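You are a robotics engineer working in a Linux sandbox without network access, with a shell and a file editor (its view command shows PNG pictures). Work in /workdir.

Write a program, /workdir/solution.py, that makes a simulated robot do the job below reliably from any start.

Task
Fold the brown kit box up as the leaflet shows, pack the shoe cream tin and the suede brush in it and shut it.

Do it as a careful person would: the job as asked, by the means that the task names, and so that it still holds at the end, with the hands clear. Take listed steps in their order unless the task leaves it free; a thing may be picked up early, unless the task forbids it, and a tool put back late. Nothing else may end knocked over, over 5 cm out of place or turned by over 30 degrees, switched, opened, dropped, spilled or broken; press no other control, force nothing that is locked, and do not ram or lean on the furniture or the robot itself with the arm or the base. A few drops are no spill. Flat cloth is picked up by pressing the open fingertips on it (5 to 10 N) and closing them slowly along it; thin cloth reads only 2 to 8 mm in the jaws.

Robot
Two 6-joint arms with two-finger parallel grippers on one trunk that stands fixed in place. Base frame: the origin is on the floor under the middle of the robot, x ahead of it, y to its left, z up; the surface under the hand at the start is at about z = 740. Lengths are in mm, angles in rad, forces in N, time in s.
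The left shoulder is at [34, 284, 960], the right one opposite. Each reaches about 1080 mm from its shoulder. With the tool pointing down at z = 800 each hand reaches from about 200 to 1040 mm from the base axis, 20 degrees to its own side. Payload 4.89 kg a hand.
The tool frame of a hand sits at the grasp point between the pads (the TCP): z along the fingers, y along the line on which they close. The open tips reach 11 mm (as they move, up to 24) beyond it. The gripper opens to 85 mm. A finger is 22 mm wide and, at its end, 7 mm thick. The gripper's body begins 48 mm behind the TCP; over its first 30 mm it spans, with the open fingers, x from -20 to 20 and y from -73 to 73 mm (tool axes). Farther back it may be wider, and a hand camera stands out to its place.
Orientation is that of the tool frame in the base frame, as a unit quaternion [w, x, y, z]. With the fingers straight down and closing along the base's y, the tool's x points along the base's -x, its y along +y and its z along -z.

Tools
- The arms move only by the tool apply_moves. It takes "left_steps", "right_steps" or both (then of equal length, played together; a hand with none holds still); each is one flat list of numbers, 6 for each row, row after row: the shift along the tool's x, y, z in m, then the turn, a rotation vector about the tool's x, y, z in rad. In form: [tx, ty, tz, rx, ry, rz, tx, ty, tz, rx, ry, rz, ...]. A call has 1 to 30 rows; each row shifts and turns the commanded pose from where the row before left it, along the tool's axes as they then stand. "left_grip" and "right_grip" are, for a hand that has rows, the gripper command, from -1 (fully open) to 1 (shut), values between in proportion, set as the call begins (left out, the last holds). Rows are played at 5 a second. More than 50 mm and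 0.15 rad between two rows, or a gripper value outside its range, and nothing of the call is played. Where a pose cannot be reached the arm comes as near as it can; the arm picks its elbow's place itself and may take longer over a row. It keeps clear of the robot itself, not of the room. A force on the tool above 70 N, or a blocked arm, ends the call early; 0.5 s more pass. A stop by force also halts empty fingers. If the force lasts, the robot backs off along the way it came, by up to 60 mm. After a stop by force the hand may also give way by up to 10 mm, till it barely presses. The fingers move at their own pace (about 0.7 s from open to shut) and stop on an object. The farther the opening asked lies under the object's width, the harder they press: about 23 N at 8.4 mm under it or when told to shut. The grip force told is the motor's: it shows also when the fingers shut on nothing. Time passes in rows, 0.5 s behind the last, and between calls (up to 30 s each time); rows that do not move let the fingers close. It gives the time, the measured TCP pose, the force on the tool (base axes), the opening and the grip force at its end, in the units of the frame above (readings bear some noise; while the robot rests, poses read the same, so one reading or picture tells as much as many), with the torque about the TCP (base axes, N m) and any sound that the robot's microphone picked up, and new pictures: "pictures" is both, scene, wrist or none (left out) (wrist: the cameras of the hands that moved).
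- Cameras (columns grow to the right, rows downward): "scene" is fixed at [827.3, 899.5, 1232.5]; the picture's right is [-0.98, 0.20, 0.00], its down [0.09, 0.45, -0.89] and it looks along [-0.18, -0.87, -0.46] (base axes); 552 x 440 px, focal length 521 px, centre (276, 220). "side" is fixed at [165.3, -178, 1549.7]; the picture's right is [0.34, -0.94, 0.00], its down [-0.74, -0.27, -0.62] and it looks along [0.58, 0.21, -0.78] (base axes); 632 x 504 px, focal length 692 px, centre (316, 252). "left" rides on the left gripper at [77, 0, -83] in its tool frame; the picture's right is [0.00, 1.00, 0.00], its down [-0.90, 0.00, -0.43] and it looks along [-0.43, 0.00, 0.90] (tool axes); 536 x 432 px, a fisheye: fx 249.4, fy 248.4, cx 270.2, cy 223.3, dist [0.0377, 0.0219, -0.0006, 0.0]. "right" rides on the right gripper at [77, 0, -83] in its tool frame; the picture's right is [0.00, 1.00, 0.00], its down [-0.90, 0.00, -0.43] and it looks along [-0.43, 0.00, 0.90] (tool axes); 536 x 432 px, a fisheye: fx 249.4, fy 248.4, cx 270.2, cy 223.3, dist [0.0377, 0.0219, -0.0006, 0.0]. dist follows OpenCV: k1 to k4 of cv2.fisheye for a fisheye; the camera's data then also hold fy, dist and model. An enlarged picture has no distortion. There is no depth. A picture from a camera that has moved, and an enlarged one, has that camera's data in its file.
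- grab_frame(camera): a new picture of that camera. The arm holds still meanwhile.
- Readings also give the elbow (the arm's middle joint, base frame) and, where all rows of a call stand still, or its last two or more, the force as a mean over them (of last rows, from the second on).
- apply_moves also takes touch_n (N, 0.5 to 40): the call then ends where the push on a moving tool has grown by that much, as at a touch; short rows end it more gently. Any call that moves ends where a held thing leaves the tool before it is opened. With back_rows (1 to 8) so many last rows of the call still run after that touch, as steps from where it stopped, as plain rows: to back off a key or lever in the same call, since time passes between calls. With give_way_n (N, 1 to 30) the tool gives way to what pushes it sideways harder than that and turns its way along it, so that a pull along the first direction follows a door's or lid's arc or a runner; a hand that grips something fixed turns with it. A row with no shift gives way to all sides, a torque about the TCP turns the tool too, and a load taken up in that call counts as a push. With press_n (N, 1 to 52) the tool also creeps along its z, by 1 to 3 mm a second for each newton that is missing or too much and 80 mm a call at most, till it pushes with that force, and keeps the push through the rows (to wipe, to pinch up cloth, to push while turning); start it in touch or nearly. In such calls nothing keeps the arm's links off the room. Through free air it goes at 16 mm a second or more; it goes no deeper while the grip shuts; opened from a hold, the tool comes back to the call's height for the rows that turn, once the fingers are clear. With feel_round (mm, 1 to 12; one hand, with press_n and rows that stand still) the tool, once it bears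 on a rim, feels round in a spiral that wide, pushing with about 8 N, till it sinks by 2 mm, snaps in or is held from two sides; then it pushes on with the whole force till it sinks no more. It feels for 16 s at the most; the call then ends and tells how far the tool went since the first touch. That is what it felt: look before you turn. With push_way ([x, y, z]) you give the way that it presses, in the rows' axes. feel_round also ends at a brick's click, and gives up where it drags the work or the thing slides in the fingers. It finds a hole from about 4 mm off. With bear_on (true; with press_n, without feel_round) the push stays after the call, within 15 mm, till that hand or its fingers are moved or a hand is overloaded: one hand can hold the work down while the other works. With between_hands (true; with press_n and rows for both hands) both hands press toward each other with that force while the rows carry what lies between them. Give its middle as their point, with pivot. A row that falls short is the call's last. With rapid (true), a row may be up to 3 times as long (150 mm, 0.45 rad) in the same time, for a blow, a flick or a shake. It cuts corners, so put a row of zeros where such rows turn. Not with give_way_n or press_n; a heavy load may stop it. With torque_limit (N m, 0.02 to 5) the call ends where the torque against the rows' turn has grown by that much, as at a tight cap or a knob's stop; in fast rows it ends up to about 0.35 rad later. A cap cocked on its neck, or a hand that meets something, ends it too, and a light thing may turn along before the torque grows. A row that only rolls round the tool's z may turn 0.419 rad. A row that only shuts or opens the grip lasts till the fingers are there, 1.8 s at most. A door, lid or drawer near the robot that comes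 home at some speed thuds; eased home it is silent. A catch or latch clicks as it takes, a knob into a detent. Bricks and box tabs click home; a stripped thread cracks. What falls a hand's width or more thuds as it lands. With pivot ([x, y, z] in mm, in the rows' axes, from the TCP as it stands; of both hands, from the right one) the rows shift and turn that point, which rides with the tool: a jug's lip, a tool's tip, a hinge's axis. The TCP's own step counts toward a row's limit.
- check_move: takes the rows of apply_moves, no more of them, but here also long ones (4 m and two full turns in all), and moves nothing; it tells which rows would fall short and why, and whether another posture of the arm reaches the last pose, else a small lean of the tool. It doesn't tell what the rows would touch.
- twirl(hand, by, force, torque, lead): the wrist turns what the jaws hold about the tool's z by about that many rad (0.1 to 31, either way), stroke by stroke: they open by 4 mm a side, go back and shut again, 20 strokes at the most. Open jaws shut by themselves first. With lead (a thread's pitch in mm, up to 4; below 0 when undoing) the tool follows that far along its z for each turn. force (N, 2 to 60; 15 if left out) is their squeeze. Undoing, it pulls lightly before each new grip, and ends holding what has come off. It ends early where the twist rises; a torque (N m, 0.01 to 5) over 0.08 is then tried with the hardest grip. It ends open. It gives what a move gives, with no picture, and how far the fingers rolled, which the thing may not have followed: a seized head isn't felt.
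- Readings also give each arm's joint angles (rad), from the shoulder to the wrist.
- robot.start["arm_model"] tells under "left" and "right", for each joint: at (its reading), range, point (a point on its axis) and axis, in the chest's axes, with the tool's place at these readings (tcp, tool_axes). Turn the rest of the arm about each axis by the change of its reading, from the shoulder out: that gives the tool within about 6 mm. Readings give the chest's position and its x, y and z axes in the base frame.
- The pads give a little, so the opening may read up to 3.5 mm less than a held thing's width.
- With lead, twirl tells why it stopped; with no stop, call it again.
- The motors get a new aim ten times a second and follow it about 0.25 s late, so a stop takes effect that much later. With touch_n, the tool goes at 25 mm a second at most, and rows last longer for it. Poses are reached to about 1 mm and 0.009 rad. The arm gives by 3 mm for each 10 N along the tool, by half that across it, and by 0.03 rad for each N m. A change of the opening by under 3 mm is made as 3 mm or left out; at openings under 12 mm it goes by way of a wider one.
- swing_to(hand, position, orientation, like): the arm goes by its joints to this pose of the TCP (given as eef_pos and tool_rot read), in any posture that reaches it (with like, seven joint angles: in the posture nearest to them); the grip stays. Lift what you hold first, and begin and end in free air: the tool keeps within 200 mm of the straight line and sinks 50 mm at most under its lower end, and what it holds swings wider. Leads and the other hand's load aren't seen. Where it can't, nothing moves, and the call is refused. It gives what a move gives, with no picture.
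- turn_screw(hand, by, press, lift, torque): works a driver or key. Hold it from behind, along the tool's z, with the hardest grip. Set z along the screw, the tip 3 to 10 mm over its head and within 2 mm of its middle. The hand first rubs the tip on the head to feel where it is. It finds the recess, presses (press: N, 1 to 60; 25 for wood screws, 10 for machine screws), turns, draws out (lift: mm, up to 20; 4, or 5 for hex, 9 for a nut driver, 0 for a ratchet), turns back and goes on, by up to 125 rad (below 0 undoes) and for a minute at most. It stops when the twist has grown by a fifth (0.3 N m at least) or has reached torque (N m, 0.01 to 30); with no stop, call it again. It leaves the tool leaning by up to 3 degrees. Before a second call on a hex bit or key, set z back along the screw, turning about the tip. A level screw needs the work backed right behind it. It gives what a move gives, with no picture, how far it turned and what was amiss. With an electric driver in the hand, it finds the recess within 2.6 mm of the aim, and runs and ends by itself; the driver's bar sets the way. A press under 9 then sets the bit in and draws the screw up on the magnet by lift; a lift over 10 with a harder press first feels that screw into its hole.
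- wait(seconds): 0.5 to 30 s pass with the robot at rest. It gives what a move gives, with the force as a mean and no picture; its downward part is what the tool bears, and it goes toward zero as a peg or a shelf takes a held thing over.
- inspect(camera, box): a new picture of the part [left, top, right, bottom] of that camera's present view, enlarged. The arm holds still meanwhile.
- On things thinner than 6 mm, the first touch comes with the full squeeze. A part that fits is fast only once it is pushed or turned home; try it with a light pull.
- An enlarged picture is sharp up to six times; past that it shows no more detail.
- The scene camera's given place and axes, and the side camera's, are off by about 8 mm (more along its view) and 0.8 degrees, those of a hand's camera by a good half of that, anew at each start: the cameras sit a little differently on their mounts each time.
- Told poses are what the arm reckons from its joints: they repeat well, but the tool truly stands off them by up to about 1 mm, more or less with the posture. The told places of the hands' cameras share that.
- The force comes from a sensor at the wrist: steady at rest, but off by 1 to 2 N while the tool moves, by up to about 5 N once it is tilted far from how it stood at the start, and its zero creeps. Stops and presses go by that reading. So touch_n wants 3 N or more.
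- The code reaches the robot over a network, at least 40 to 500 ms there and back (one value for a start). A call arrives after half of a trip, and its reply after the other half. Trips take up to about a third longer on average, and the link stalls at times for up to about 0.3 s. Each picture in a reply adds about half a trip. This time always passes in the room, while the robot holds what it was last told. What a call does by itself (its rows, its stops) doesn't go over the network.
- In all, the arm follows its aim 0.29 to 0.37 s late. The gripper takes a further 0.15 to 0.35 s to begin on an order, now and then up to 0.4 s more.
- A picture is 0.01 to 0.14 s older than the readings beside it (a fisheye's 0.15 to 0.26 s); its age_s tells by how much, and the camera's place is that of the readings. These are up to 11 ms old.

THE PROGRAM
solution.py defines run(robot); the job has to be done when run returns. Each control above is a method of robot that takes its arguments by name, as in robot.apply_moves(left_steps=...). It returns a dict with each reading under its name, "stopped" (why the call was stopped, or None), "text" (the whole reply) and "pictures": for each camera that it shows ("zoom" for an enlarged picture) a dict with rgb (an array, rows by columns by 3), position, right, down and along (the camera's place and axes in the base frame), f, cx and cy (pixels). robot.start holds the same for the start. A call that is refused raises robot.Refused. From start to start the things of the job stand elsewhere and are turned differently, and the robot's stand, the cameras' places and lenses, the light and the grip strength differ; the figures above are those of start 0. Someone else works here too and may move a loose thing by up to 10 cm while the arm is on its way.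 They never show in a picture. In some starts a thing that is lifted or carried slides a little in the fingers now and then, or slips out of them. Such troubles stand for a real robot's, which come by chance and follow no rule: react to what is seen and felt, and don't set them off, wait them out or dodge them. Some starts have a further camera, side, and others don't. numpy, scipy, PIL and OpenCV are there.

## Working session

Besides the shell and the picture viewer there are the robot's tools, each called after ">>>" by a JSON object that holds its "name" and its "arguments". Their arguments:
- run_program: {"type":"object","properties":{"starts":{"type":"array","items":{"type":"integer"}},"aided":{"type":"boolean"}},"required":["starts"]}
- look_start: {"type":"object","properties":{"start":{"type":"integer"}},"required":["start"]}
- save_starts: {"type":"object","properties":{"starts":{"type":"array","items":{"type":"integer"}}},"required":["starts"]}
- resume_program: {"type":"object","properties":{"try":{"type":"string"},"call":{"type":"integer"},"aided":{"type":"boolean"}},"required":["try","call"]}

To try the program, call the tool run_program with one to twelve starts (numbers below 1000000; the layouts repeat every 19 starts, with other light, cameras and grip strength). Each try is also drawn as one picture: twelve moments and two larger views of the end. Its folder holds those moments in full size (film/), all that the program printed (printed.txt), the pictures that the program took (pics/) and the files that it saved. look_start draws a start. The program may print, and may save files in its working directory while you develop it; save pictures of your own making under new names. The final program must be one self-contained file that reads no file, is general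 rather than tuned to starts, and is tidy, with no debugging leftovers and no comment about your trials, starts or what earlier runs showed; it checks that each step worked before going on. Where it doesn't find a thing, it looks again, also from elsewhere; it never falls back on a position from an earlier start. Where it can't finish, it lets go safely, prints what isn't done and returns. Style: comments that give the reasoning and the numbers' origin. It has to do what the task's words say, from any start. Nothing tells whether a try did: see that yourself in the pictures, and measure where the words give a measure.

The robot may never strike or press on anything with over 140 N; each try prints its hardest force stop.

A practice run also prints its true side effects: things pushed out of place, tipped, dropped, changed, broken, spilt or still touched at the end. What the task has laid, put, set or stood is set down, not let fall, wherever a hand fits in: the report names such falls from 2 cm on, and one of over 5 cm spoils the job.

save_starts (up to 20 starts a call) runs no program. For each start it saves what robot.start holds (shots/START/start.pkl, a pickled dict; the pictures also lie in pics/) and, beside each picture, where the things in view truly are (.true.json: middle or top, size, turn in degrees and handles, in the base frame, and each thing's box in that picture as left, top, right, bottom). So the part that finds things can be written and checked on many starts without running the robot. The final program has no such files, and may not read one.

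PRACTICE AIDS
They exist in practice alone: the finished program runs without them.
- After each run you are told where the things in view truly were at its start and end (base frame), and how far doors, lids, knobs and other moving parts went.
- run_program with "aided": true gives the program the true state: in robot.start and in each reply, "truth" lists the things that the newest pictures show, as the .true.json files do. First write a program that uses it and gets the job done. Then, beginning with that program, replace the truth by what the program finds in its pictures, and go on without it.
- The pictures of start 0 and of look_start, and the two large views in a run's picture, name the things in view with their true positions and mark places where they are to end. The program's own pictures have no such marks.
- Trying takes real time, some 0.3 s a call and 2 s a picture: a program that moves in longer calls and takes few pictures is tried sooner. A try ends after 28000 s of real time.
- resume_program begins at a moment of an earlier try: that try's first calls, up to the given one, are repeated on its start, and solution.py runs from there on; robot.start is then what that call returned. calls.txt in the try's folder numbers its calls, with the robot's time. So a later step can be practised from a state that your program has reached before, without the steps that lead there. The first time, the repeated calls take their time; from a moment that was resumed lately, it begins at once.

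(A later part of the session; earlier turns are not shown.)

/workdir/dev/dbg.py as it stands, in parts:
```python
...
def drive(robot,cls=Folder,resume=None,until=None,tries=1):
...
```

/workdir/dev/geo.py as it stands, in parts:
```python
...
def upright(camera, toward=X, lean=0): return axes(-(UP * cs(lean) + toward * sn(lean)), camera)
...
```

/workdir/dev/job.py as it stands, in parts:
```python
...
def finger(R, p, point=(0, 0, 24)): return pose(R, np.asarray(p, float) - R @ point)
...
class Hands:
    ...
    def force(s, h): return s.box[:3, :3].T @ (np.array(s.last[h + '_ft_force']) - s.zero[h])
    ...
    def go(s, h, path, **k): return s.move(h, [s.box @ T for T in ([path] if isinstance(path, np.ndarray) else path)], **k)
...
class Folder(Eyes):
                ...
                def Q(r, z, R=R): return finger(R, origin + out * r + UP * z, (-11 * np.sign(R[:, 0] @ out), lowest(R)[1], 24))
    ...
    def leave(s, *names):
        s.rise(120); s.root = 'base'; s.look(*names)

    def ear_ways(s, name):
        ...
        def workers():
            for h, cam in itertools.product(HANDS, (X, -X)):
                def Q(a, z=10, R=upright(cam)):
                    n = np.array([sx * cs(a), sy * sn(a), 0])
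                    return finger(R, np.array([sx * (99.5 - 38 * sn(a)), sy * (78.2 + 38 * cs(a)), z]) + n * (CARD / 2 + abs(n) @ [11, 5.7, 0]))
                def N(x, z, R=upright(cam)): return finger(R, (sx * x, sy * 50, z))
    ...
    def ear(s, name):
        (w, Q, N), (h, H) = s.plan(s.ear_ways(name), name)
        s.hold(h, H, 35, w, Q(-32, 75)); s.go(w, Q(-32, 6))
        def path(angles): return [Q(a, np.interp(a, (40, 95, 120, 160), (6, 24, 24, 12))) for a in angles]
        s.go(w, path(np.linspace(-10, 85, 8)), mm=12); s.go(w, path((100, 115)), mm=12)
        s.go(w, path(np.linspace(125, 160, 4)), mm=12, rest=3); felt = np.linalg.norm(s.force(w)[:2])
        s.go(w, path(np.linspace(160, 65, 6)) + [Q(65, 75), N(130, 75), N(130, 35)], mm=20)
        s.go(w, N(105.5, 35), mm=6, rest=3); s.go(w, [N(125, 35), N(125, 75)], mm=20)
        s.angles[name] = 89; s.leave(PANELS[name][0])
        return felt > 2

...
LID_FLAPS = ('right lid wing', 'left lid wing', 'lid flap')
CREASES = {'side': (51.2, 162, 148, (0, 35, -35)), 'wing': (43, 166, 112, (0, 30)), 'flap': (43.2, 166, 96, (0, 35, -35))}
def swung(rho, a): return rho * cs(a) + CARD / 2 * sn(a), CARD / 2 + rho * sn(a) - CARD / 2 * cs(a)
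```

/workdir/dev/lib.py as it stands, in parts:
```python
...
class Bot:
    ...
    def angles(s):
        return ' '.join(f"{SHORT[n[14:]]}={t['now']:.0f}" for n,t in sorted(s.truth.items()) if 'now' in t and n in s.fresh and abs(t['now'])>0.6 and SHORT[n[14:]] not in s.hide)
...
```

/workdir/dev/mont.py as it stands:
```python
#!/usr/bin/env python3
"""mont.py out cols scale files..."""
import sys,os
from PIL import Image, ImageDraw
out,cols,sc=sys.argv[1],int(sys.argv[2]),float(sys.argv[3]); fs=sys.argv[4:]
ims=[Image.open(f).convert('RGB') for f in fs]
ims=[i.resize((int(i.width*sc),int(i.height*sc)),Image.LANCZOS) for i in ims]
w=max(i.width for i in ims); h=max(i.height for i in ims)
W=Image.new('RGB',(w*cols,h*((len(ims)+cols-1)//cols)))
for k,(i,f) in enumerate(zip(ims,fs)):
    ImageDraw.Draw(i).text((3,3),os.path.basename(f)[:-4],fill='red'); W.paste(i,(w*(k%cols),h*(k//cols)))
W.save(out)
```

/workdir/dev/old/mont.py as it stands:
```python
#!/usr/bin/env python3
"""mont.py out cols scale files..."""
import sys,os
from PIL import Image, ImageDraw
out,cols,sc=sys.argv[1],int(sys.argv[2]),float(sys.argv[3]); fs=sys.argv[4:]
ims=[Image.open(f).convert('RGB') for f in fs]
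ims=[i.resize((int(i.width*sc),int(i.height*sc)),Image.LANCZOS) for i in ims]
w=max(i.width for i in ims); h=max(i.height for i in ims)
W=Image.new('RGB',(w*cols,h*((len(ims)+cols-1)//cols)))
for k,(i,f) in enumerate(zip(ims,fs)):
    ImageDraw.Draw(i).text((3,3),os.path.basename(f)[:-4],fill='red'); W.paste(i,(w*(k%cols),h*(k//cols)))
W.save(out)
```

```bash
cd /workdir && cat runs/034_start7/log.txt | cut -c1-170 | tail -75; grep -n "==" runs/035_start7/log.txt runs/035_start15/log.txt
```

```text
== 0 find the things @0 t=0 cpu=1
 plan base 22 [('r', 0)]
  ![28] stopped in row 12 (right hand): the force on the tool changed by as much as was asked; the commanded 
 [28] feel_table:183 R(-0.6,0.4,2.3) F(-0.1,-0.0,0.8)   d(-0.3,1.4,-0.3)
 [29] feel_table:184 R(-0.7,-0.2,102.5) F(-0.4,-0.3,-0.2)   d(-0.3,1.4,-0.3)
  table 739.6 d(-0.3,1.4,-0.3) [[5.0, 136.0, -257.0], [3.0, 226.0, -101.0]] ['suede brush', 'shoe cream tin']
== 1 left side up @29 t=133 cpu=30
 plan left side 20 [('l', ''), ('r', 0)]
 [36] LOOK moved (0.3,-0.0,-0.0) d(-0.6,1.4,-0.3) 
 [37] hold:223 R(51.4,-0.7,4.6) F(-0.5,0.1,-0.1)   d(-0.6,1.4,-0.3)
 [38] bear:221 R(51.4,-0.7,1.8) F(-0.3,0.1,34.5)   d(-0.6,1.4,-0.3)
 [39] pry:230 L(-167.2,-0.0,3.7) F(0.1,-0.3,0.2)   d(-0.6,1.4,-0.3)
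 [40] pry:230 L(-166.7,0.2,-0.2) F(0.1,0.8,3.7)   d(-0.6,1.4,-0.3)
 [41] pry:233 L(-162.0,0.5,0.4) F(-0.1,0.2,-0.2)   d(-0.6,1.4,-0.3)
 [42] pry:237 L(-159.1,-0.0,0.3) F(-2.4,-0.0,0.0)   d(-0.6,1.4,-0.3)
 [43] pry:237 L(-159.0,-0.0,0.4) F(-12.3,0.5,0.8)   d(-0.6,1.4,-0.3)
 [44] pry:237 L(-158.9,-0.1,0.4) F(-12.5,0.4,0.7)   d(-0.5,1.3,-0.3)
 [45] pry:237 L(-158.8,-0.0,0.4) F(-13.8,-0.0,3.3)   d(-0.2,1.4,-0.4)
 [46] pry:239 L(-150.7,-0.1,26.8) F(-15.4,-0.8,3.8)  LS=31 d(0.5,1.5,-0.0)
 [47] pry:240 L(-163.6,-0.4,8.3) F(0.3,0.5,-0.5)  LS=10 d(0.7,1.6,-0.2)
 [48] crease:260 L(-148.4,-0.2,23.0) F(-16.2,-0.4,5.6)  LS=37 d(0.8,1.7,-0.3)
 [49] crease:261 L(-76.5,-0.4,25.6) F(-8.0,-0.2,7.4)  LBE=-18 LFE=-18 LS=143 d(0.8,1.7,-0.3)
 [50] crease:262 L(-140.0,0.4,70.5) F(0.2,0.3,-0.5)  LBE=-5 LFE=-5 LS=76 d(0.8,1.7,-0.3)
 [54] LOOK moved (0.1,-0.8,-0.1) d(0.5,1.5,-0.2) LS=77/76
== 2 make room for the tray @54 t=194 cpu=33
== 3 right side up @54 t=194 cpu=38
 plan right side 22 [('r', ''), ('l', 15)]
 [59] LOOK moved (-0.4,-0.4,0.0) d(0.9,1.9,-0.3) 
 [60] hold:223 L(-40.2,3.9,6.2) F(0.2,-0.1,0.6)   d(0.9,1.9,-0.3)
 [61] bear:221 L(-40.3,3.7,4.2) F(5.3,-0.5,35.9)   d(0.9,1.9,-0.3)
 [62] pry:230 R(166.1,-0.6,4.6) F(-0.0,0.7,-0.8)   d(0.9,1.9,-0.3)
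 [63] pry:230 R(166.6,-0.2,-0.5) F(-0.2,-1.8,4.2)   d(0.9,1.9,-0.3)
 [64] pry:233 R(161.6,0.2,-0.6) F(-0.3,0.2,1.1)   d(0.9,1.9,-0.3)
 [65] pry:237 R(159.3,0.3,-0.2) F(1.9,-0.9,1.6)   d(0.9,1.9,-0.3)
 [66] pry:237 R(159.2,0.4,-0.2) F(8.8,-0.8,1.3)   d(0.9,1.9,-0.3)
 [67] pry:237 R(158.9,0.4,-0.1) F(9.9,0.9,0.8)   d(0.6,2.1,-0.2)
 [68] pry:237 R(158.8,0.4,-0.2) F(11.9,-0.7,0.8)   d(0.4,1.9,-0.2)
 [69] pry:237 R(158.5,0.5,-0.1) F(15.1,-0.2,1.0)   d(-0.2,1.6,-0.2)
 [70] pry:239 R(150.3,0.6,27.1) F(14.3,0.8,3.4)  RS=32 d(-0.4,1.7,-0.3)
 [71] pry:240 R(162.3,0.1,8.1) F(-0.7,0.1,1.0)  RS=10 d(-0.7,1.9,-0.2)
 [72] crease:260 R(147.6,0.5,22.6) F(9.9,0.1,2.9)  RS=38 d(-0.7,1.9,-0.2)
 [73] crease:261 R(77.2,0.9,25.9) F(5.9,-2.1,8.1)  RBE=-14 RFE=-15 RS=142 d(-0.7,1.9,-0.2)
 [74] crease:262 R(140.2,0.6,69.8) F(-0.1,0.4,-0.1)  RBE=-1 RFE=-1 RS=76 d(-0.7,1.9,-0.2)
 [78] LOOK moved (-1.1,-0.4,0.2) d(-0.7,1.6,-0.5) RS=77/76
== 4 left front ear in @78 t=257 cpu=41
 plan left front ear 22 [('l', ''), ('r', 15)]
 [83] LOOK moved (-1.3,0.3,-0.3) d(0.5,1.3,-0.2) 
 [84] hold:223 R(24.9,31.3,6.5) F(-0.3,0.2,0.2)   d(0.5,1.3,-0.2)
 [85] bear:221 R(24.7,30.5,3.8) F(-2.7,2.6,34.5)   d(0.5,1.3,-0.2)
 [86] ear:280 L(-132.1,-104.3,9.7) F(-0.4,0.0,0.3)   d(0.7,1.2,-0.1)
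 [87] ear:281 L(-72.4,-53.6,12.1) F(2.6,-19.6,8.9)  LFE=94 LS=94 d(3.0,25.3,-10.4)
 [88] ear:282 L(-130.5,-50.8,34.5) F(0.2,0.6,-0.1)   d(3.2,25.2,-10.5)
 [89] ear:283 L(-105.9,-50.4,35.2) F(-0.5,0.1,-0.2)   d(3.2,25.2,-10.5)
 [90] ear:283 L(-124.9,-50.2,74.2) F(0.0,0.0,-0.3)   d(3.1,25.0,-10.4)
 [94] LOOK moved (2.7,20.7,-10.3) d(0.5,1.3,-0.3) LS=95/94
== 5 left back ear in @94 t=295 cpu=44
 plan left back ear 22 [('l', ''), ('r', 15)]
 [99] LOOK moved (0.5,0.2,-0.0) d(-0.0,1.1,-0.2) 
 [100] hold:223 R(24.0,-19.6,5.7) F(-0.6,-0.4,0.4)   d(-0.0,1.1,-0.2)
 [101] bear:221 R(24.8,-20.0,2.2) F(-4.4,0.9,34.4)   d(-0.0,1.1,-0.2)
 [102] ear:280 L(-131.0,103.5,10.2) F(-0.5,-0.0,0.0)   d(-0.0,1.1,-0.2)
 [103] ear:281 L(-73.1,47.6,9.7) F(0.6,0.3,0.1)  LBE=170 LFE=55 LS=72 d(7.0,-3.7,-1.0)
 [104] ear:282 L(-129.3,49.9,33.9) F(-0.2,0.2,-0.1)  LBE=94 LS=60 d(6.8,-3.6,-0.9)
 [105] ear:283 L(-105.1,50.3,33.8) F(-0.9,0.0,-0.3)  LS=86 d(6.4,-3.2,-0.8)
 [106] ear:283 L(-124.4,49.8,74.2) F(-0.5,0.5,-0.4)  LS=77 d(6.2,-3.1,-0.8)
 [110] LOOK moved (6.0,-4.9,-0.7) d(0.0,1.6,-0.3) LS=78/77 LFE=90/55
NOT OK left back ear in
END 110 t=329 BW=0 FW=0 IW=-0 LBE=94 LFE=55 LW=0 LS=77 LID=-0 RBE=-1 RFE=-1 RS=76 WT=1
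runs/035_start7/log.txt:1:== 0 find the things @0 t=0 cpu=1
runs/035_start7/log.txt:7:== 1 left side up @29 t=131 cpu=28
runs/035_start7/log.txt:23:== 2 make room for the tray @52 t=189 cpu=31
runs/035_start7/log.txt:24:== 3 right side up @52 t=189 cpu=34
runs/035_start15/log.txt:1:== 0 find the things @0 t=0 cpu=1
runs/035_start15/log.txt:7:== 1 left side up @29 t=124 cpu=28
runs/035_start15/log.txt:24:== 2 make room for the tray @52 t=178 cpu=31
runs/035_start15/log.txt:34:== 3 right side up @66 t=240 cpu=74
runs/035_start15/log.txt:54:== 4 left front ear in @90 t=292 cpu=77
```

View /workdir/start0/pics/000_scene.png

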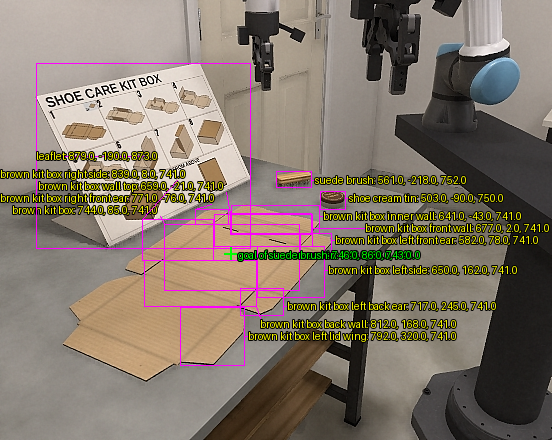

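```bash
cd /workdir && sed -i "s/'side': (51.2, 162,/'side': (51.2, 150,/" dev/job.py && cat > solution.py <<'E'
import sys; sys.path.insert(0,'/workdir/dev')
from dbg import *
def run(robot): drive(robot,resume=('034_start7',4),until=8)
E
```

```text
(no output)
```

>>> {"name": "resume_program", "arguments": {"try": "034_start7", "call": 78, "aided": true}}

```text
start 7: the program ran to its end; ended at 299 s after 18 calls; force stops 0; side effects: none; picture: runs/036_start7/film.png
truly, at the start (base frame, mm): brown kit box middle [624.0, 24.0, 741.0], turned -58.0 degrees; shoe cream tin middle [435.0, -154.0, 750.0], turned -134.0 degrees; brown kit box inside top [626.0, 25.0, 743.0], turned -58.0 degrees; suede brush middle [486.0, -241.0, 752.0], turned -68.0 degrees; brown kit box left back ear middle [651.0, 184.0, 741.0], turned to 0.0 degrees (shut 90.0, open 0.0); brown kit box left lid wing middle [747.0, 230.0, 741.0], turned to 0.0 degrees (shut 90.0, open 0.0); brown kit box left side middle [560.0, 128.0, 741.0], turned to 0.0 degrees (shut 90.0, open 0.0); brown kit box back wall middle [716.0, 80.0, 741.0], turned to -0.0 degrees (shut 90.0, open 0.0); brown kit box lid middle [803.0, 134.0, 741.0], turned to 0.0 degrees (shut 90.0, open 0.0); brown kit box lid flap middle [886.0, 185.0, 741.0], turned to 0.0 degrees (shut 90.0, open 0.0); brown kit box left front ear middle [469.0, 71.0, 741.0], turned to -0.0 degrees (shut 90.0, open 0.0); brown kit box right lid wing middle [864.0, 40.0, 741.0], turned to 0.0 degrees (shut 90.0, open 0.0); brown kit box right back ear middle [779.0, -24.0, 741.0], turned to 0.0 degrees (shut 90.0, open 0.0); brown kit box front wall middle [533.0, -32.0, 741.0], turned to -0.0 degrees (shut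 90.0, open 0.0); brown kit box right side middle [689.0, -80.0, 741.0], turned to 0.0 degrees (shut 90.0, open 0.0); brown kit box wall top middle [509.0, -48.0, 741.0], turned to -0.0 degrees (shut 90.0, open 0.0)
truly, at the end (base frame, mm): brown kit box middle [624.0, 20.0, 742.0], turned -57.0 degrees; shoe cream tin middle [435.0, -154.0, 750.0], turned -134.0 degrees; brown kit box inside top [625.0, 21.0, 743.0], turned -57.0 degrees; suede brush middle [486.0, -241.0, 752.0], turned -68.0 degrees; brown kit box right side middle [680.0, -66.0, 766.0], turned to 75.7 degrees (shut 90.0, open 0.0); brown kit box right back ear middle [770.0, -7.0, 766.0], turned to -1.0 degrees (shut 90.0, open 0.0); brown kit box back wall middle [713.0, 79.0, 742.0], turned to -0.0 degrees (shut 90.0, open 0.0); brown kit box left side middle [567.0, 106.0, 766.0], turned to 76.8 degrees (shut 90.0, open 0.0); brown kit box left front ear middle [518.0, 39.0, 773.0], turned to 91.6 degrees (shut 90.0, open 0.0); brown kit box right front ear middle [591.0, -125.0, 766.0], turned to -1.1 degrees (shut 90.0, open 0.0); brown kit box front wall middle [534.0, -39.0, 742.0], turned to 0.1 degrees (shut 90.0, open 0.0); brown kit box left back ear middle [655.0, 166.0, 766.0], turned to -5.0 degrees (shut 90.0, open 0.0); brown kit box wall top middle [510.0, -55.0, 742.0], turned to 1.1 degrees (shut 90.0, open 0.0); brown kit box inner wall middle [486.0, -71.0, 742.0], turned to 0.0 degrees (shut 90.0, open 0.0); brown kit box lid middle [798.0, 136.0, 741.0], turned to 0.0 degrees (shut 90.0, open 0.0); brown kit box right lid wing middle [862.0, 44.0, 742.0], turned to 0.0 degrees (shut 90.0, open 0.0)
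truly, parts that move: brown kit box left back ear turns from 90 (shut) to 0 (open) degrees: 0 at the start, -18.4 to 0.1 on the way, -5 at the end; brown kit box left lid wing turns from 90 (shut) to 0 (open) degrees: 0 at the start, 0 to 0 on the way, 0 at the end; brown kit box left side turns from 90 (shut) to 0 (open) degrees: 0 at the start, 0 to 143.2 on the way, 76.8 at the end; brown kit box back wall turns from 90 (shut) to 0 (open) degrees: -0 at the start, -0 to 0.2 on the way, -0 at the end; brown kit box lid turns from 90 (shut) to 0 (open) degrees: 0 at the start, -0.2 to 0 on the way, 0 at the end; brown kit box lid flap turns from 90 (shut) to 0 (open) degrees: 0 at the start, 0 to 0 on the way, 0 at the end; brown kit box left front ear turns from 90 (shut) to 0 (open) degrees: -0 at the start, -18.4 to 170.1 on the way, 91.6 at the end; brown kit box right lid wing turns from 90 (shut) to 0 (open) degrees: 0 at the start, 0 to 0 on the way, 0 at the end
not ok 4 left front ear in
```

```bash
cd /workdir && cat runs/036_start7/log.txt | cut -c1-170
```

```text
== 4 left front ear in @78 t=259 cpu=1
 plan left front ear 22 [('l', ''), ('r', 15)]
 [83] LOOK moved (-1.4,0.2,-0.3) d(0.7,1.4,-0.2) 
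 [84] hold:223 R(24.6,29.7,6.9) F(-1.0,-0.5,0.1)   d(0.7,1.4,-0.2)
 [85] bear:221 R(24.9,29.7,3.9) F(-3.1,2.5,34.7)   d(0.7,1.4,-0.2)
 [86] ear:280 L(-131.4,-102.9,5.7) F(-0.1,-0.1,-0.4)   d(0.9,1.3,-0.1)
 [87] ear:282 L(-61.8,-89.0,19.9) F(-0.5,-2.0,-0.1)  LFE=100 LS=90 d(6.2,2.6,1.9)
 [88] ear:282 L(-59.8,-72.1,23.9) F(0.3,-1.2,0.1)  LFE=126 LS=78 d(6.2,2.6,1.9)
 [89] ear:283 L(-73.5,-46.8,11.6) F(0.8,-0.2,-0.2)  LFE=170 LS=73 d(6.2,2.6,1.9)
 [90] ear:284 L(-129.3,-49.4,34.7) F(-0.0,-0.4,0.1)  LFE=92 d(6.0,2.4,1.8)
 [91] ear:285 L(-105.1,-49.7,34.3) F(-0.6,-0.7,-0.3)  LS=86 d(6.0,2.4,1.8)
 [92] ear:285 L(-124.7,-49.3,74.8) F(0.1,-0.4,-0.8)  LS=77 d(6.0,2.4,1.8)
 [96] LOOK moved (4.0,-1.3,1.9) d(1.2,1.4,-0.1) LS=80/77
NOT OK left front ear in
END 96 t=297 BW=-0 FW=0 IW=0 LBE=-5 LFE=92 LS=77 LID=0 RBE=-1 RFE=-1 RW=0 RS=76 WT=1
```

```bash
cd /workdir && python3 - <<'E'
import re
p='dev/job.py'; t=open(p).read()
t=t.replace("""                def Q(a, z=10, R=upright(cam)):
                    n = np.array([sx * cs(a), sy * sn(a), 0])
                    return finger(R, np.array([sx * (99.5 - 38 * sn(a)), sy * (78.2 + 38 * cs(a)), z]) + n * (CARD / 2 + abs(n) @ [11, 5.7, 0]))""",
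"""                def Q(a, z=10, R=upright(cam, sx * X, 10)):
                    n = np.array([sx * cs(a), sy * sn(a), 0])
                    return finger(R, np.array([sx * (98 + z * sn(10) - 38 * sn(a)), sy * (78.2 + 38 * cs(a)), z]) + n * (CARD / 2 + abs(n) @ [11, 5.7, 0]))""")
t=t.replace("""        def path(angles): return [Q(a, np.interp(a, (40, 95, 120, 160), (6, 24, 24, 12))) for a in angles]
        s.go(w, path(np.linspace(-10, 85, 8)), mm=12); s.go(w, path((100, 115)), mm=12)
        s.go(w, path(np.linspace(125, 160, 4)), mm=12, rest=3); felt = np.linalg.norm(s.force(w)[:2])""",
"""        def path(angles): return [Q(a, np.interp(a, (0, 95, 120, 160), (7, 22, 22, 14))) for a in angles]
        s.go(w, path(np.linspace(-10, 40, 5)), mm=12); s.go(w, path((55, 70, 85)), mm=12); s.go(w, path((100, 115)), mm=12)
        s.go(w, path(np.linspace(125, 160, 4)), mm=12, rest=3)""")
t=t.replace("""s.go(w, Q(-32, 6))""","""s.go(w, Q(-32, 7))""")
t=t.replace("""        s.angles[name] = 89; s.leave(PANELS[name][0])
        return felt > 2""","""        s.angles[name] = 89; s.leave(name, PANELS[name][0])
        return s.angles[name] > 70""")
open(p,'w').write(t)
E
```

```text
(no output)
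```

>>> {"name": "resume_program", "arguments": {"try": "034_start7", "call": 78, "aided": true}}

```text
start 7: the program ran to its end; ended at 546 s after 136 calls; force stops 0; side effects: none; picture: runs/037_start7/film.png
truly, at the start (base frame, mm): brown kit box middle [624.0, 24.0, 741.0], turned -58.0 degrees; shoe cream tin middle [435.0, -154.0, 750.0], turned -134.0 degrees; brown kit box inside top [626.0, 25.0, 743.0], turned -58.0 degrees; suede brush middle [486.0, -241.0, 752.0], turned -68.0 degrees; brown kit box left back ear middle [651.0, 184.0, 741.0], turned to 0.0 degrees (shut 90.0, open 0.0); brown kit box left lid wing middle [747.0, 230.0, 741.0], turned to 0.0 degrees (shut 90.0, open 0.0); brown kit box left side middle [560.0, 128.0, 741.0], turned to 0.0 degrees (shut 90.0, open 0.0); brown kit box back wall middle [716.0, 80.0, 741.0], turned to -0.0 degrees (shut 90.0, open 0.0); brown kit box lid middle [803.0, 134.0, 741.0], turned to 0.0 degrees (shut 90.0, open 0.0); brown kit box lid flap middle [886.0, 185.0, 741.0], turned to 0.0 degrees (shut 90.0, open 0.0); brown kit box left front ear middle [469.0, 71.0, 741.0], turned to -0.0 degrees (shut 90.0, open 0.0); brown kit box right lid wing middle [864.0, 40.0, 741.0], turned to 0.0 degrees (shut 90.0, open 0.0); brown kit box right back ear middle [779.0, -24.0, 741.0], turned to 0.0 degrees (shut 90.0, open 0.0); brown kit box front wall middle [533.0, -32.0, 741.0], turned to -0.0 degrees (shut 90.0, open 0.0); brown kit box right side middle [689.0, -80.0, 741.0], turned to 0.0 degrees (shut 90.0, open 0.0); brown kit box wall top middle [509.0, -48.0, 741.0], turned to -0.0 degrees (shut 90.0, open 0.0)
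truly, at the end (base frame, mm): brown kit box middle [617.0, 23.0, 741.0], turned -60.0 degrees; shoe cream tin middle [435.0, -154.0, 750.0], turned -134.0 degrees; brown kit box inside top [619.0, 24.0, 743.0], turned -60.0 degrees; suede brush middle [486.0, -241.0, 752.0], turned -68.0 degrees; brown kit box left side middle [569.0, 106.0, 767.0], turned to 91.0 degrees (shut 90.0, open 0.0); brown kit box left back ear middle [652.0, 122.0, 767.0], turned to 86.5 degrees (shut 90.0, open 0.0); brown kit box left front ear middle [516.0, 41.0, 767.0], turned to 89.6 degrees (shut 90.0, open 0.0); brown kit box wall top middle [549.0, -16.0, 793.0], turned to 86.9 degrees (shut 90.0, open 0.0); brown kit box inner wall middle [553.0, -15.0, 768.0], turned to 92.3 degrees (shut 90.0, open 0.0); brown kit box front wall middle [547.0, -18.0, 767.0], turned to 89.4 degrees (shut 90.0, open 0.0); brown kit box back wall middle [710.0, 77.0, 742.0], turned to 0.1 degrees (shut 90.0, open 0.0); brown kit box right front ear middle [584.0, -75.0, 768.0], turned to 89.6 degrees (shut 90.0, open 0.0); brown kit box right back ear middle [721.0, 4.0, 767.0], turned to 86.3 degrees (shut 90.0, open 0.0); brown kit box right side middle [666.0, -61.0, 767.0], turned to 89.0 degrees (shut 90.0, open 0.0); brown kit box left lid wing middle [744.0, 227.0, 742.0], turned to 0.2 degrees (shut 90.0, open 0.0); brown kit box lid middle [798.0, 129.0, 742.0], turned to -0.1 degrees (shut 90.0, open 0.0)
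truly, parts that move: brown kit box left back ear turns from 90 (shut) to 0 (open) degrees: 0 at the start, -5 to 161.2 on the way, 86.5 at the end; brown kit box left lid wing turns from 90 (shut) to 0 (open) degrees: 0 at the start, 0 to 0.2 on the way, 0.2 at the end; brown kit box left side turns from 90 (shut) to 0 (open) degrees: 0 at the start, 0 to 92 on the way, 91 at the end; brown kit box back wall turns from 90 (shut) to 0 (open) degrees: -0 at the start, -0 to 0.3 on the way, 0.1 at the end; brown kit box lid turns from 90 (shut) to 0 (open) degrees: 0 at the start, -0.3 to 0 on the way, -0.1 at the end; brown kit box lid flap turns from 90 (shut) to 0 (open) degrees: 0 at the start, 0 to 0 on the way, 0 at the end; brown kit box left front ear turns from 90 (shut) to 0 (open) degrees: -0 at the start, -5 to 160.8 on the way, 89.6 at the end; brown kit box right lid wing turns from 90 (shut) to 0 (open) degrees: 0 at the start, 0 to 0 on the way, 0 at the end
```

```bash
cd /workdir && cat runs/037_start7/log.txt | cut -c1-150
```

```text
== 4 left front ear in @78 t=259 cpu=1
 plan left front ear 22 [('l', ''), ('r', 0)]
 [83] LOOK moved (-1.6,0.2,-0.3) d(0.9,1.4,-0.2) 
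 [84] hold:223 R(29.4,19.5,4.6) F(0.2,0.2,0.4)   d(0.9,1.4,-0.2)
 [85] bear:221 R(29.8,19.0,2.1) F(-1.8,1.6,35.1)   d(0.9,1.4,-0.2)
 [86] ear:280 L(-130.7,-103.2,7.1) F(0.1,-0.3,-0.3)   d(0.9,1.4,-0.2)
 [87] ear:282 L(-86.3,-116.3,12.7) F(-1.1,-1.2,0.5)  LFE=36 LS=83 d(1.1,1.3,-0.1)
 [88] ear:282 L(-64.5,-89.9,19.7) F(-0.3,-1.8,-0.6)  LFE=95 d(1.1,1.3,-0.1)
 [89] ear:282 L(-61.9,-72.4,21.5) F(0.3,-0.9,0.2)  LFE=123 LS=80 d(1.1,1.5,-0.1)
 [90] ear:283 L(-73.8,-47.5,13.4) F(0.9,-0.2,-0.1)  LFE=161 LS=74 d(1.1,1.5,-0.1)
 [91] ear:284 L(-128.8,-49.8,34.7) F(-0.1,-0.5,-0.4)  LFE=86 LS=72 d(1.1,1.5,-0.1)
 [92] ear:285 L(-107.0,-49.6,34.5) F(-7.8,0.3,0.0)  LS=92 d(1.4,1.4,-0.0)
 [93] ear:285 L(-124.0,-49.3,74.3) F(0.5,-0.3,-0.5)  LS=77 d(1.4,1.4,-0.0)
 [97] LOOK moved (0.4,-0.9,0.1) d(0.9,1.1,-0.3) LS=79/77 LFE=88/86
== 5 left back ear in @97 t=297 cpu=3
 plan left back ear 22 [('l', ''), ('r', 0)]
 [102] LOOK moved (0.4,0.1,-0.1) d(0.4,1.0,-0.2) 
 [103] hold:223 R(30.0,-20.1,4.1) F(-0.3,-0.3,0.3)   d(0.4,1.0,-0.2)
 [104] bear:221 R(29.9,-20.1,1.9) F(-1.8,0.4,34.8)   d(0.4,1.0,-0.2)
 [105] ear:280 L(-130.6,102.7,8.4) F(0.3,0.1,0.0)   d(0.4,1.0,-0.2)
 [106] ear:282 L(-86.1,116.3,14.1) F(-1.1,0.3,-0.1)  LBE=39 LS=83 d(0.4,1.0,-0.2)
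 [107] ear:282 L(-63.9,89.5,21.4) F(0.0,1.2,0.4)  LBE=99 d(0.4,1.0,-0.2)
 [108] ear:282 L(-62.9,72.7,23.5) F(-0.0,0.7,0.2)  LBE=125 LS=79 d(0.4,1.0,-0.2)
 [109] ear:283 L(-74.4,47.1,15.4) F(0.8,0.7,-0.1)  LBE=161 LS=74 d(0.4,1.0,-0.2)
 [110] ear:284 L(-129.4,49.5,36.3) F(0.2,0.1,0.1)  LBE=87 d(0.4,1.0,-0.2)
 [111] ear:285 L(-107.2,49.8,36.0) F(-7.8,-1.0,1.7)  LS=92 d(0.4,1.0,-0.2)
 [112] ear:285 L(-124.4,50.3,76.1) F(0.3,-0.3,-0.6)  LS=77 d(0.4,1.0,-0.2)
 [116] LOOK moved (0.6,-1.3,0.0) d(0.1,0.9,-0.3) LS=77/77 LBE=88/87
== 6 right front ear in @116 t=335 cpu=6
 plan right front ear 22 [('r', ''), ('l', 0)]
 [121] LOOK moved (0.1,-0.3,0.1) d(-0.0,1.3,-0.4) 
 [122] hold:223 L(-30.5,20.0,4.2) F(0.6,0.1,0.2)   d(-0.0,1.3,-0.4)
 [123] bear:221 L(-30.3,20.1,2.1) F(0.8,0.8,35.1)   d(-0.0,1.3,-0.4)
 [124] ear:280 R(131.8,-103.8,7.0) F(0.2,-1.0,0.8)   d(-0.0,1.3,-0.4)
 [125] ear:282 R(87.2,-116.7,12.5) F(1.5,-1.3,-0.1)  RFE=34 RS=83 d(-0.0,1.3,-0.4)
 [126] ear:282 R(65.0,-90.3,19.9) F(0.8,-1.2,-0.6)  RFE=93 d(-0.0,1.3,-0.4)
 [127] ear:282 R(64.3,-72.3,21.2) F(-0.7,-1.3,0.8)  RFE=124 RS=78 d(-0.0,1.3,-0.4)
 [128] ear:283 R(75.5,-47.4,13.4) F(-1.0,-1.1,0.1)  RFE=162 RS=74 d(-0.0,1.3,-0.4)
 [129] ear:284 R(130.8,-50.6,34.4) F(-0.2,-1.1,0.0)  RFE=87 RS=72 d(-0.0,1.3,-0.4)
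 [130] ear:285 R(107.9,-49.7,34.6) F(4.8,-1.5,0.7)  RS=92 d(-0.0,1.3,-0.4)
 [131] ear:285 R(125.4,-49.7,73.7) F(-0.4,-1.0,-1.0)  RS=76 d(-0.0,1.3,-0.4)
 [135] LOOK moved (-0.5,-0.2,-0.0) d(-0.4,1.3,-0.5) RS=77/76 RFE=88/87
== 7 right back ear in @135 t=377 cpu=9
 plan right back ear 22 [('r', ''), ('l', 15)]
 [140] LOOK moved (-0.5,-0.2,-0.2) d(0.1,1.6,-0.3) 
 [141] hold:223 L(-20.0,-15.0,6.9) F(0.0,0.2,0.4)   d(0.1,1.6,-0.3)
 [142] bear:221 L(-20.1,-15.1,4.1) F(2.8,-0.8,35.3)   d(0.1,1.6,-0.3)
 [143] ear:280 R(130.7,101.9,8.3) F(-0.0,0.9,-0.4)   d(0.1,1.5,-0.3)
 [144] ear:282 R(86.1,115.3,13.8) F(2.0,1.1,-1.3)  RBE=42 RS=83 d(0.1,1.5,-0.3)
 [145] ear:282 R(64.3,89.0,22.1) F(-0.1,2.2,0.0)  RBE=102 RS=85 d(0.0,1.6,-0.2)
 [146] ear:282 R(63.0,71.5,23.3) F(-0.7,1.0,0.0)  RBE=126 RS=77 d(0.0,1.6,-0.2)
 [147] ear:283 R(74.2,46.0,15.1) F(-0.2,1.3,0.1)  RBE=161 RS=73 d(-0.2,1.7,-0.3)
 [148] ear:284 R(130.1,49.7,36.3) F(-0.5,0.1,-0.6)  RBE=86 RS=71 d(-0.2,1.7,-0.3)
 [149] ear:285 R(107.9,49.2,36.4) F(7.9,-1.3,0.9)  RS=92 d(-0.3,1.6,-0.2)
 [150] ear:285 R(124.5,49.2,75.8) F(-0.1,1.0,-1.8)  RS=76 d(-0.4,1.3,-0.2)
 [154] LOOK moved (-1.7,-0.5,0.1) d(-0.0,1.6,-0.2) RS=75/76 RBE=87/86
== 8 front wall @154 t=420 cpu=11
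 plan front wall 22 [('r', ''), ('l', 14)]
 [159] LOOK moved (-0.5,1.1,-0.1) d(0.5,0.5,-0.2) 
 [160] front:307 L(-96.3,14.5,6.5) F(0.2,-0.1,-0.1) w45  d(0.5,0.5,-0.2)
 [161] front:307 L(-96.8,15.2,6.5) F(0.1,0.3,-0.3) w3 LS=91 d(-0.3,1.0,-0.3)
 [162] bear:221 L(-96.8,15.2,6.1) F(-0.4,-2.3,35.8) w3  d(-0.3,1.0,-0.3)
 [165] LOOK moved (-1.5,0.2,-0.2) d(1.3,0.8,-0.1) 
 [166] pry:230 R(-16.6,-207.4,4.0) F(-0.1,-1.3,-0.1)   d(1.3,0.8,-0.1)
 [167] pry:230 R(-16.0,-206.3,-0.4) F(-1.2,-0.1,4.7)   d(1.3,0.8,-0.1)
 [168] pry:233 R(-15.7,-201.3,-0.1) F(-0.3,0.5,0.0)   d(1.3,0.8,-0.1)
 [169] pry:237 R(-15.9,-198.4,0.0) F(-0.3,0.7,-0.3)   d(1.3,0.8,-0.1)
 [170] pry:237 R(-15.9,-198.1,-0.3) F(1.7,-9.7,1.5)   d(1.2,0.9,0.0)
 [171] pry:237 R(-15.4,-198.2,-0.4) F(1.9,-8.7,1.5)   d(1.3,1.2,-0.1)
 [172] pry:237 R(-15.4,-197.9,-0.4) F(2.1,-10.0,1.4)   d(1.2,1.3,-0.1)
 [173] pry:237 R(-15.3,-197.4,-0.2) F(2.9,-13.6,2.6)   d(1.1,1.9,0.1)
 [174] pry:239 R(-15.2,-186.5,38.1) F(4.2,-9.8,2.9)  FW=7 IW=14 WT=15 d(0.8,2.5,0.2)
 [175] pry:240 R(-16.0,-202.6,11.7) F(-0.0,0.7,-0.2)  FW=1 IW=1 WT=2 d(0.7,2.6,0.2)
 [176] pry:233 R(-16.0,-196.7,-0.2) F(-1.7,-1.4,0.3)   d(0.8,2.5,0.2)
 [177] pry:237 R(-15.9,-196.5,-0.3) F(-0.7,-9.0,1.1)   d(0.9,3.0,0.3)
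 [178] pry:239 R(-16.2,-146.5,86.7) F(-0.0,-1.4,1.1)  FW=48 IW=9 WT=12 d(0.9,3.3,0.3)
 [179] pry:240 R(-15.7,-203.0,30.6) F(0.0,1.2,0.3)  FW=22 IW=1 WT=3 d(0.9,3.3,0.3)
 [180] front:310 R(10.0,-205.9,19.1) F(-0.5,0.2,0.7) w50  d(0.9,3.3,0.3)
 [181] front:311 R(9.6,-102.5,92.6) F(-0.1,-1.2,-0.2) w50 FW=76 IW=7 LFE=89 WT=10 d(0.8,3.1,0.4)
 [182] front:312 R(9.6,-93.8,94.4) F(0.2,-0.3,-0.9) w50 FW=82 d(0.8,3.1,0.4)
 [183] front:312 R(9.8,-82.3,92.9) F(-0.4,-0.6,1.0) w50 FW=89 RFE=89 d(0.8,3.1,0.4)
 [184] front:312 R(9.7,-71.2,89.4) F(0.4,-2.0,3.2) w51 FW=91 IW=11 RFE=93 WT=15 d(0.8,3.1,0.4)
 [185] front:312 R(9.6,-61.5,83.7) F(-0.0,-2.0,4.6) w51 IW=14 LFE=92 RFE=95 WT=28 d(0.8,3.1,0.4)
 [186] front:312 R(9.6,-53.0,74.7) F(-0.4,-1.8,3.9) w51 RFE=100 WT=44 d(0.8,3.1,0.4)
 [187] front:312 R(9.3,-48.3,64.4) F(-0.5,1.0,4.8) w51 RFE=105 RS=80 WT=59 d(0.8,3.1,0.4)
 [188] front:312 R(9.7,-45.8,53.2) F(-1.4,1.4,4.8) w51 RFE=109 RS=86 WT=74 d(0.9,3.0,0.3)
 [189] front:313 R(35.0,-63.8,52.4) F(-0.3,0.5,2.8) w51 IW=11 LFE=90 WT=77 d(0.9,3.0,0.3)
 [190] front:315 R(35.1,-62.7,42.9) F(-0.2,1.5,7.3) w51 RFE=107 RS=92 WT=89 d(0.9,3.0,0.3)
 [191] front:315 R(35.1,-59.0,41.7) F(-0.8,4.4,13.9) w45 IW=17 WT=87 d(0.8,2.8,0.3)
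  ![192] stopped in row 4 (right hand): the held thing left the tool; the commanded pose is now the measured  
 [192] front:315 R(35.3,-61.0,33.9) F(-0.6,-0.4,0.2) w39 IW=37 RFE=91 RS=89 WT=84 d(1.1,2.6,0.2)
 [193] front:315 R(34.9,-64.2,28.2) F(-0.4,1.5,2.9) w38 FW=88 RFE=90 WT=92 d(1.1,2.6,0.2)
 [194] front:315 R(35.2,-67.8,22.1) F(-0.4,3.7,4.7) w29 IW=50 WT=98 d(1.1,2.6,0.2)
 [195] front:315 R(34.8,-70.3,18.4) F(-0.3,6.2,11.9) w22 IW=62 d(0.8,2.3,0.0)
 [196] front:315 R(34.8,-71.7,18.0) F(-1.1,13.1,13.9) w21 IW=67 WT=94 d(1.3,1.2,-0.1)
 [197] front:318 R(34.6,-72.7,18.4) F(-0.6,14.7,12.6) w20 IW=72 WT=90 d(1.4,1.1,-0.2)
 [198] front:318 R(34.6,-74.9,18.3) F(-2.7,14.3,12.4) w19 IW=80 WT=85 d(1.5,-0.2,-0.8)
 [199] front:318 R(34.4,-76.6,18.4) F(-3.2,16.1,11.8) w16 IW=91 WT=78 d(1.6,-0.8,-0.9)
 [200] front:318 R(34.2,-78.4,18.6) F(-2.9,17.6,11.5) w15 IW=97 WT=74 d(1.5,-1.8,-1.2)
 [201] front:318 R(33.9,-82.1,18.3) F(-4.5,14.6,12.9) w10 FW=90 IW=110 WT=71 d(2.0,-2.6,-1.6)
 [202] front:319 R(34.9,-78.2,14.8) F(0.1,1.0,0.1) w24 IW=102 WT=76 d(1.8,-2.5,-1.6)
 [203] front:319 R(35.4,-77.4,70.1) F(-0.2,0.7,-0.1) w24  d(2.0,-2.1,-1.3)
 [204] front:320 R(35.6,-73.3,62.1) F(-0.2,0.8,0.3)   d(2.0,-2.1,-1.3)
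 [205] front:321 R(34.2,-74.0,54.6) F(-0.0,0.9,1.9)  IW=100 WT=79 d(1.9,-2.0,-1.2)
  ![206]  heard: click, click
 [206] front:321 R(34.2,-73.9,53.5) F(0.1,0.4,7.6)   d(1.9,-2.0,-1.2)
 [207] front:321 R(34.3,-72.6,52.0) F(0.4,1.2,11.9)  IW=98 WT=81 d(1.9,-2.0,-1.2)
 [208] front:321 R(34.1,-72.4,50.5) F(-0.1,0.8,16.2)  IW=93 WT=86 d(1.9,-2.0,-1.2)
 [209] front:322 R(34.3,-73.8,74.8) F(0.1,-0.6,-0.2)   d(1.6,-1.9,-1.3)
 [210] front:323 L(-97.0,13.4,1.3) F(0.6,-3.0,18.6) w32  d(2.8,-1.4,-1.2)
 [214] LOOK moved (2.2,-2.5,-0.8) d(0.6,1.2,-0.4) FW=89/89
END 214 t=544 BW=0 FW=89 IW=92 LBE=86 LFE=90 LW=0 LS=91 LID=-0 RBE=86 RFE=90 RS=89 WT=87
```

```bash
cd /workdir && cat > solution.py <<'E'
import sys; sys.path.insert(0,'/workdir/dev')
from dbg import *
def run(robot): drive(robot,resume=('037_start7',9))
E
```

```text
(no output)
```

>>> {"name": "resume_program", "arguments": {"try": "037_start7", "call": 214, "aided": true}}

```text
start 7: the program ran to its end; ended at 705 s after 42 calls; force stops 0; side effects: none; picture: runs/038_start7/film.png
truly, at the start (base frame, mm): brown kit box middle [624.0, 24.0, 741.0], turned -58.0 degrees; shoe cream tin middle [435.0, -154.0, 750.0], turned -134.0 degrees; brown kit box inside top [626.0, 25.0, 743.0], turned -58.0 degrees; suede brush middle [486.0, -241.0, 752.0], turned -68.0 degrees; brown kit box left back ear middle [651.0, 184.0, 741.0], turned to 0.0 degrees (shut 90.0, open 0.0); brown kit box left lid wing middle [747.0, 230.0, 741.0], turned to 0.0 degrees (shut 90.0, open 0.0); brown kit box left side middle [560.0, 128.0, 741.0], turned to 0.0 degrees (shut 90.0, open 0.0); brown kit box back wall middle [716.0, 80.0, 741.0], turned to -0.0 degrees (shut 90.0, open 0.0); brown kit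 box lid middle [803.0, 134.0, 741.0], turned to 0.0 degrees (shut 90.0, open 0.0); brown kit box lid flap middle [886.0, 185.0, 741.0], turned to 0.0 degrees (shut 90.0, open 0.0); brown kit box left front ear middle [469.0, 71.0, 741.0], turned to -0.0 degrees (shut 90.0, open 0.0); brown kit box right lid wing middle [864.0, 40.0, 741.0], turned to 0.0 degrees (shut 90.0, open 0.0); brown kit box right back ear middle [779.0, -24.0, 741.0], turned to 0.0 degrees (shut 90.0, open 0.0); brown kit box front wall middle [533.0, -32.0, 741.0], turned to -0.0 degrees (shut 90.0, open 0.0); brown kit box right side middle [689.0, -80.0, 741.0], turned to 0.0 degrees (shut 90.0, open 0.0); brown kit box wall top middle [509.0, -48.0, 741.0], turned to -0.0 degrees (shut 90.0, open 0.0)
truly, at the end (base frame, mm): brown kit box middle [628.0, 30.0, 785.0], turned -60.0 degrees; shoe cream tin middle [435.0, -154.0, 750.0], turned -134.0 degrees; brown kit box inside top [630.0, 31.0, 785.0], turned -60.0 degrees; suede brush middle [486.0, -241.0, 752.0], turned -68.0 degrees; brown kit box left side middle [591.0, 120.0, 807.0], turned to 90.6 degrees (shut 90.0, open 0.0); brown kit box left front ear middle [548.0, 61.0, 848.0], turned to 89.6 degrees (shut 90.0, open 0.0)
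truly, parts that move: brown kit box left back ear turns from 90 (shut) to 0 (open) degrees: 0 at the start, -5 to 161.2 on the way, 86.4 at the end; brown kit box left lid wing turns from 90 (shut) to 0 (open) degrees: 0 at the start, 0 to 0.2 on the way, 0.2 at the end; brown kit box left side turns from 90 (shut) to 0 (open) degrees: 0 at the start, 0 to 92 on the way, 90.6 at the end; brown kit box back wall turns from 90 (shut) to 0 (open) degrees: -0 at the start, -0 to 87.3 on the way, 32.2 at the end; brown kit box lid turns from 90 (shut) to 0 (open) degrees: 0 at the start, -0.3 to 0.6 on the way, -0.2 at the end; brown kit box lid flap turns from 90 (shut) to 0 (open) degrees: 0 at the start, 0 to 0 on the way, 0 at the end; brown kit box left front ear turns from 90 (shut) to 0 (open) degrees: -0 at the start, -5 to 160.8 on the way, 89.6 at the end; brown kit box right lid wing turns from 90 (shut) to 0 (open) degrees: 0 at the start, 0 to 0.1 on the way, 0.1 at the end
not ok 10 back wall up
```

```bash
cd /workdir && cat runs/038_start7/log.txt | cut -c1-150
```

```text
== 9 make room for the lid @214 t=546 cpu=1
== 10 back wall up @214 t=546 cpu=6
 plan back wall 19 [('r', ''), ('l', 38)]
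 [219] LOOK moved (0.3,0.2,-0.1) d(0.3,1.0,-0.2) 
 [220] hold:223 L(-5.0,110.9,11.0) F(-0.2,0.3,0.0)   d(0.3,1.0,-0.2)
 [221] bear:221 L(-5.3,111.2,7.3) F(1.6,-1.4,29.8)   d(0.3,1.0,-0.2)
 [222] rock_up:389 R(-0.5,-103.9,22.0) F(0.0,0.0,-0.6)   d(0.2,1.0,-0.2)
 [223] rock_up:389 R(-0.2,-92.9,21.2) F(-0.2,-5.5,0.0)   d(0.2,1.0,-0.2)
 [224] rock_up:390 R(-0.4,-61.5,100.2) F(-0.3,-3.7,0.7)  BW=30 d(0.0,10.8,-0.4)
 [225] rock_up:390 R(-0.2,-19.2,139.6) F(0.9,-4.2,2.2)  BW=50 d(0.3,27.6,-0.2)
 [226] rock_up:390 R(-0.0,32.9,162.1) F(-0.7,-2.2,2.6)  BW=69 LBE=89 d(0.3,49.9,-0.1)
 [227] rock_up:390 R(0.1,84.8,166.1) F(0.2,-0.9,3.0)  BW=87 RBE=89 d(0.2,73.0,-0.6)
 [228] rock_up:391 R(-0.4,-37.1,126.1) F(-0.3,-3.0,3.4)  BW=42 RBE=86 d(0.3,20.3,-0.3)
 [229] rock_up:391 R(-0.3,-82.9,167.0) F(0.0,-0.4,-0.4)  BW=32 LBE=86 d(-0.0,12.3,-0.5)
  look 0.39 [0.57 0.7  0.   0.22]
  look 0.2 [0.61 0.85 0.   0.34]
  look 0.39 [0.58 0.85 0.   0.29]
  look 0.45 [0.56 0.82 0.   0.23]
  look 0.46 [0.55 0.67 0.   0.2 ]
  look 0.48 [0.55 0.67 0.   0.2 ]
FAILED the box is not to be seen
NOT OK back wall up
END 256 t=704 LFE=90 LS=91
```

```bash
cd /workdir && ls runs/038_start7/pics | tail -8; ls runs/038_start7/film; python3 dev/mont.py tmp/m.png 3 0.8 $(ls runs/038_start7/pics/*.png | sed -n '4,6p')
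```

```text
286_scene.json
286_scene.png
289_left.json
289_left.png
295_right.json
295_right.png
298_scene.json
298_scene.png
00_258s.png
01_290s.png
02_323s.png
03_363s.png
04_406s.png
05_452s.png
06_478s.png
07_530s.png
08_565s.png
09_633s.png
10_692s.png
11_705s.png
```

View /workdir/tmp/m.png

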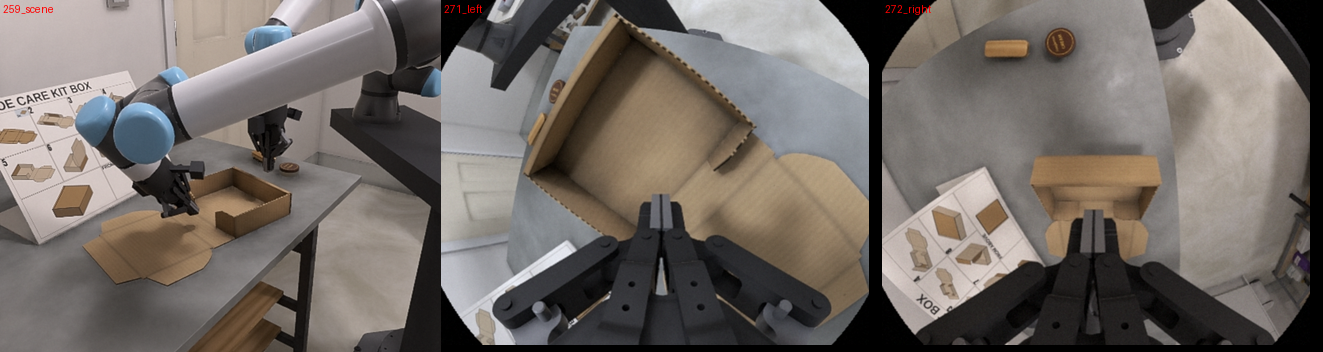

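```bash
cd /workdir && python3 dev/mont.py tmp/m.png 2 1 runs/038_start7/pics/298_scene.png runs/038_start7/film/09_633s.png
```

```text
(no output)
```

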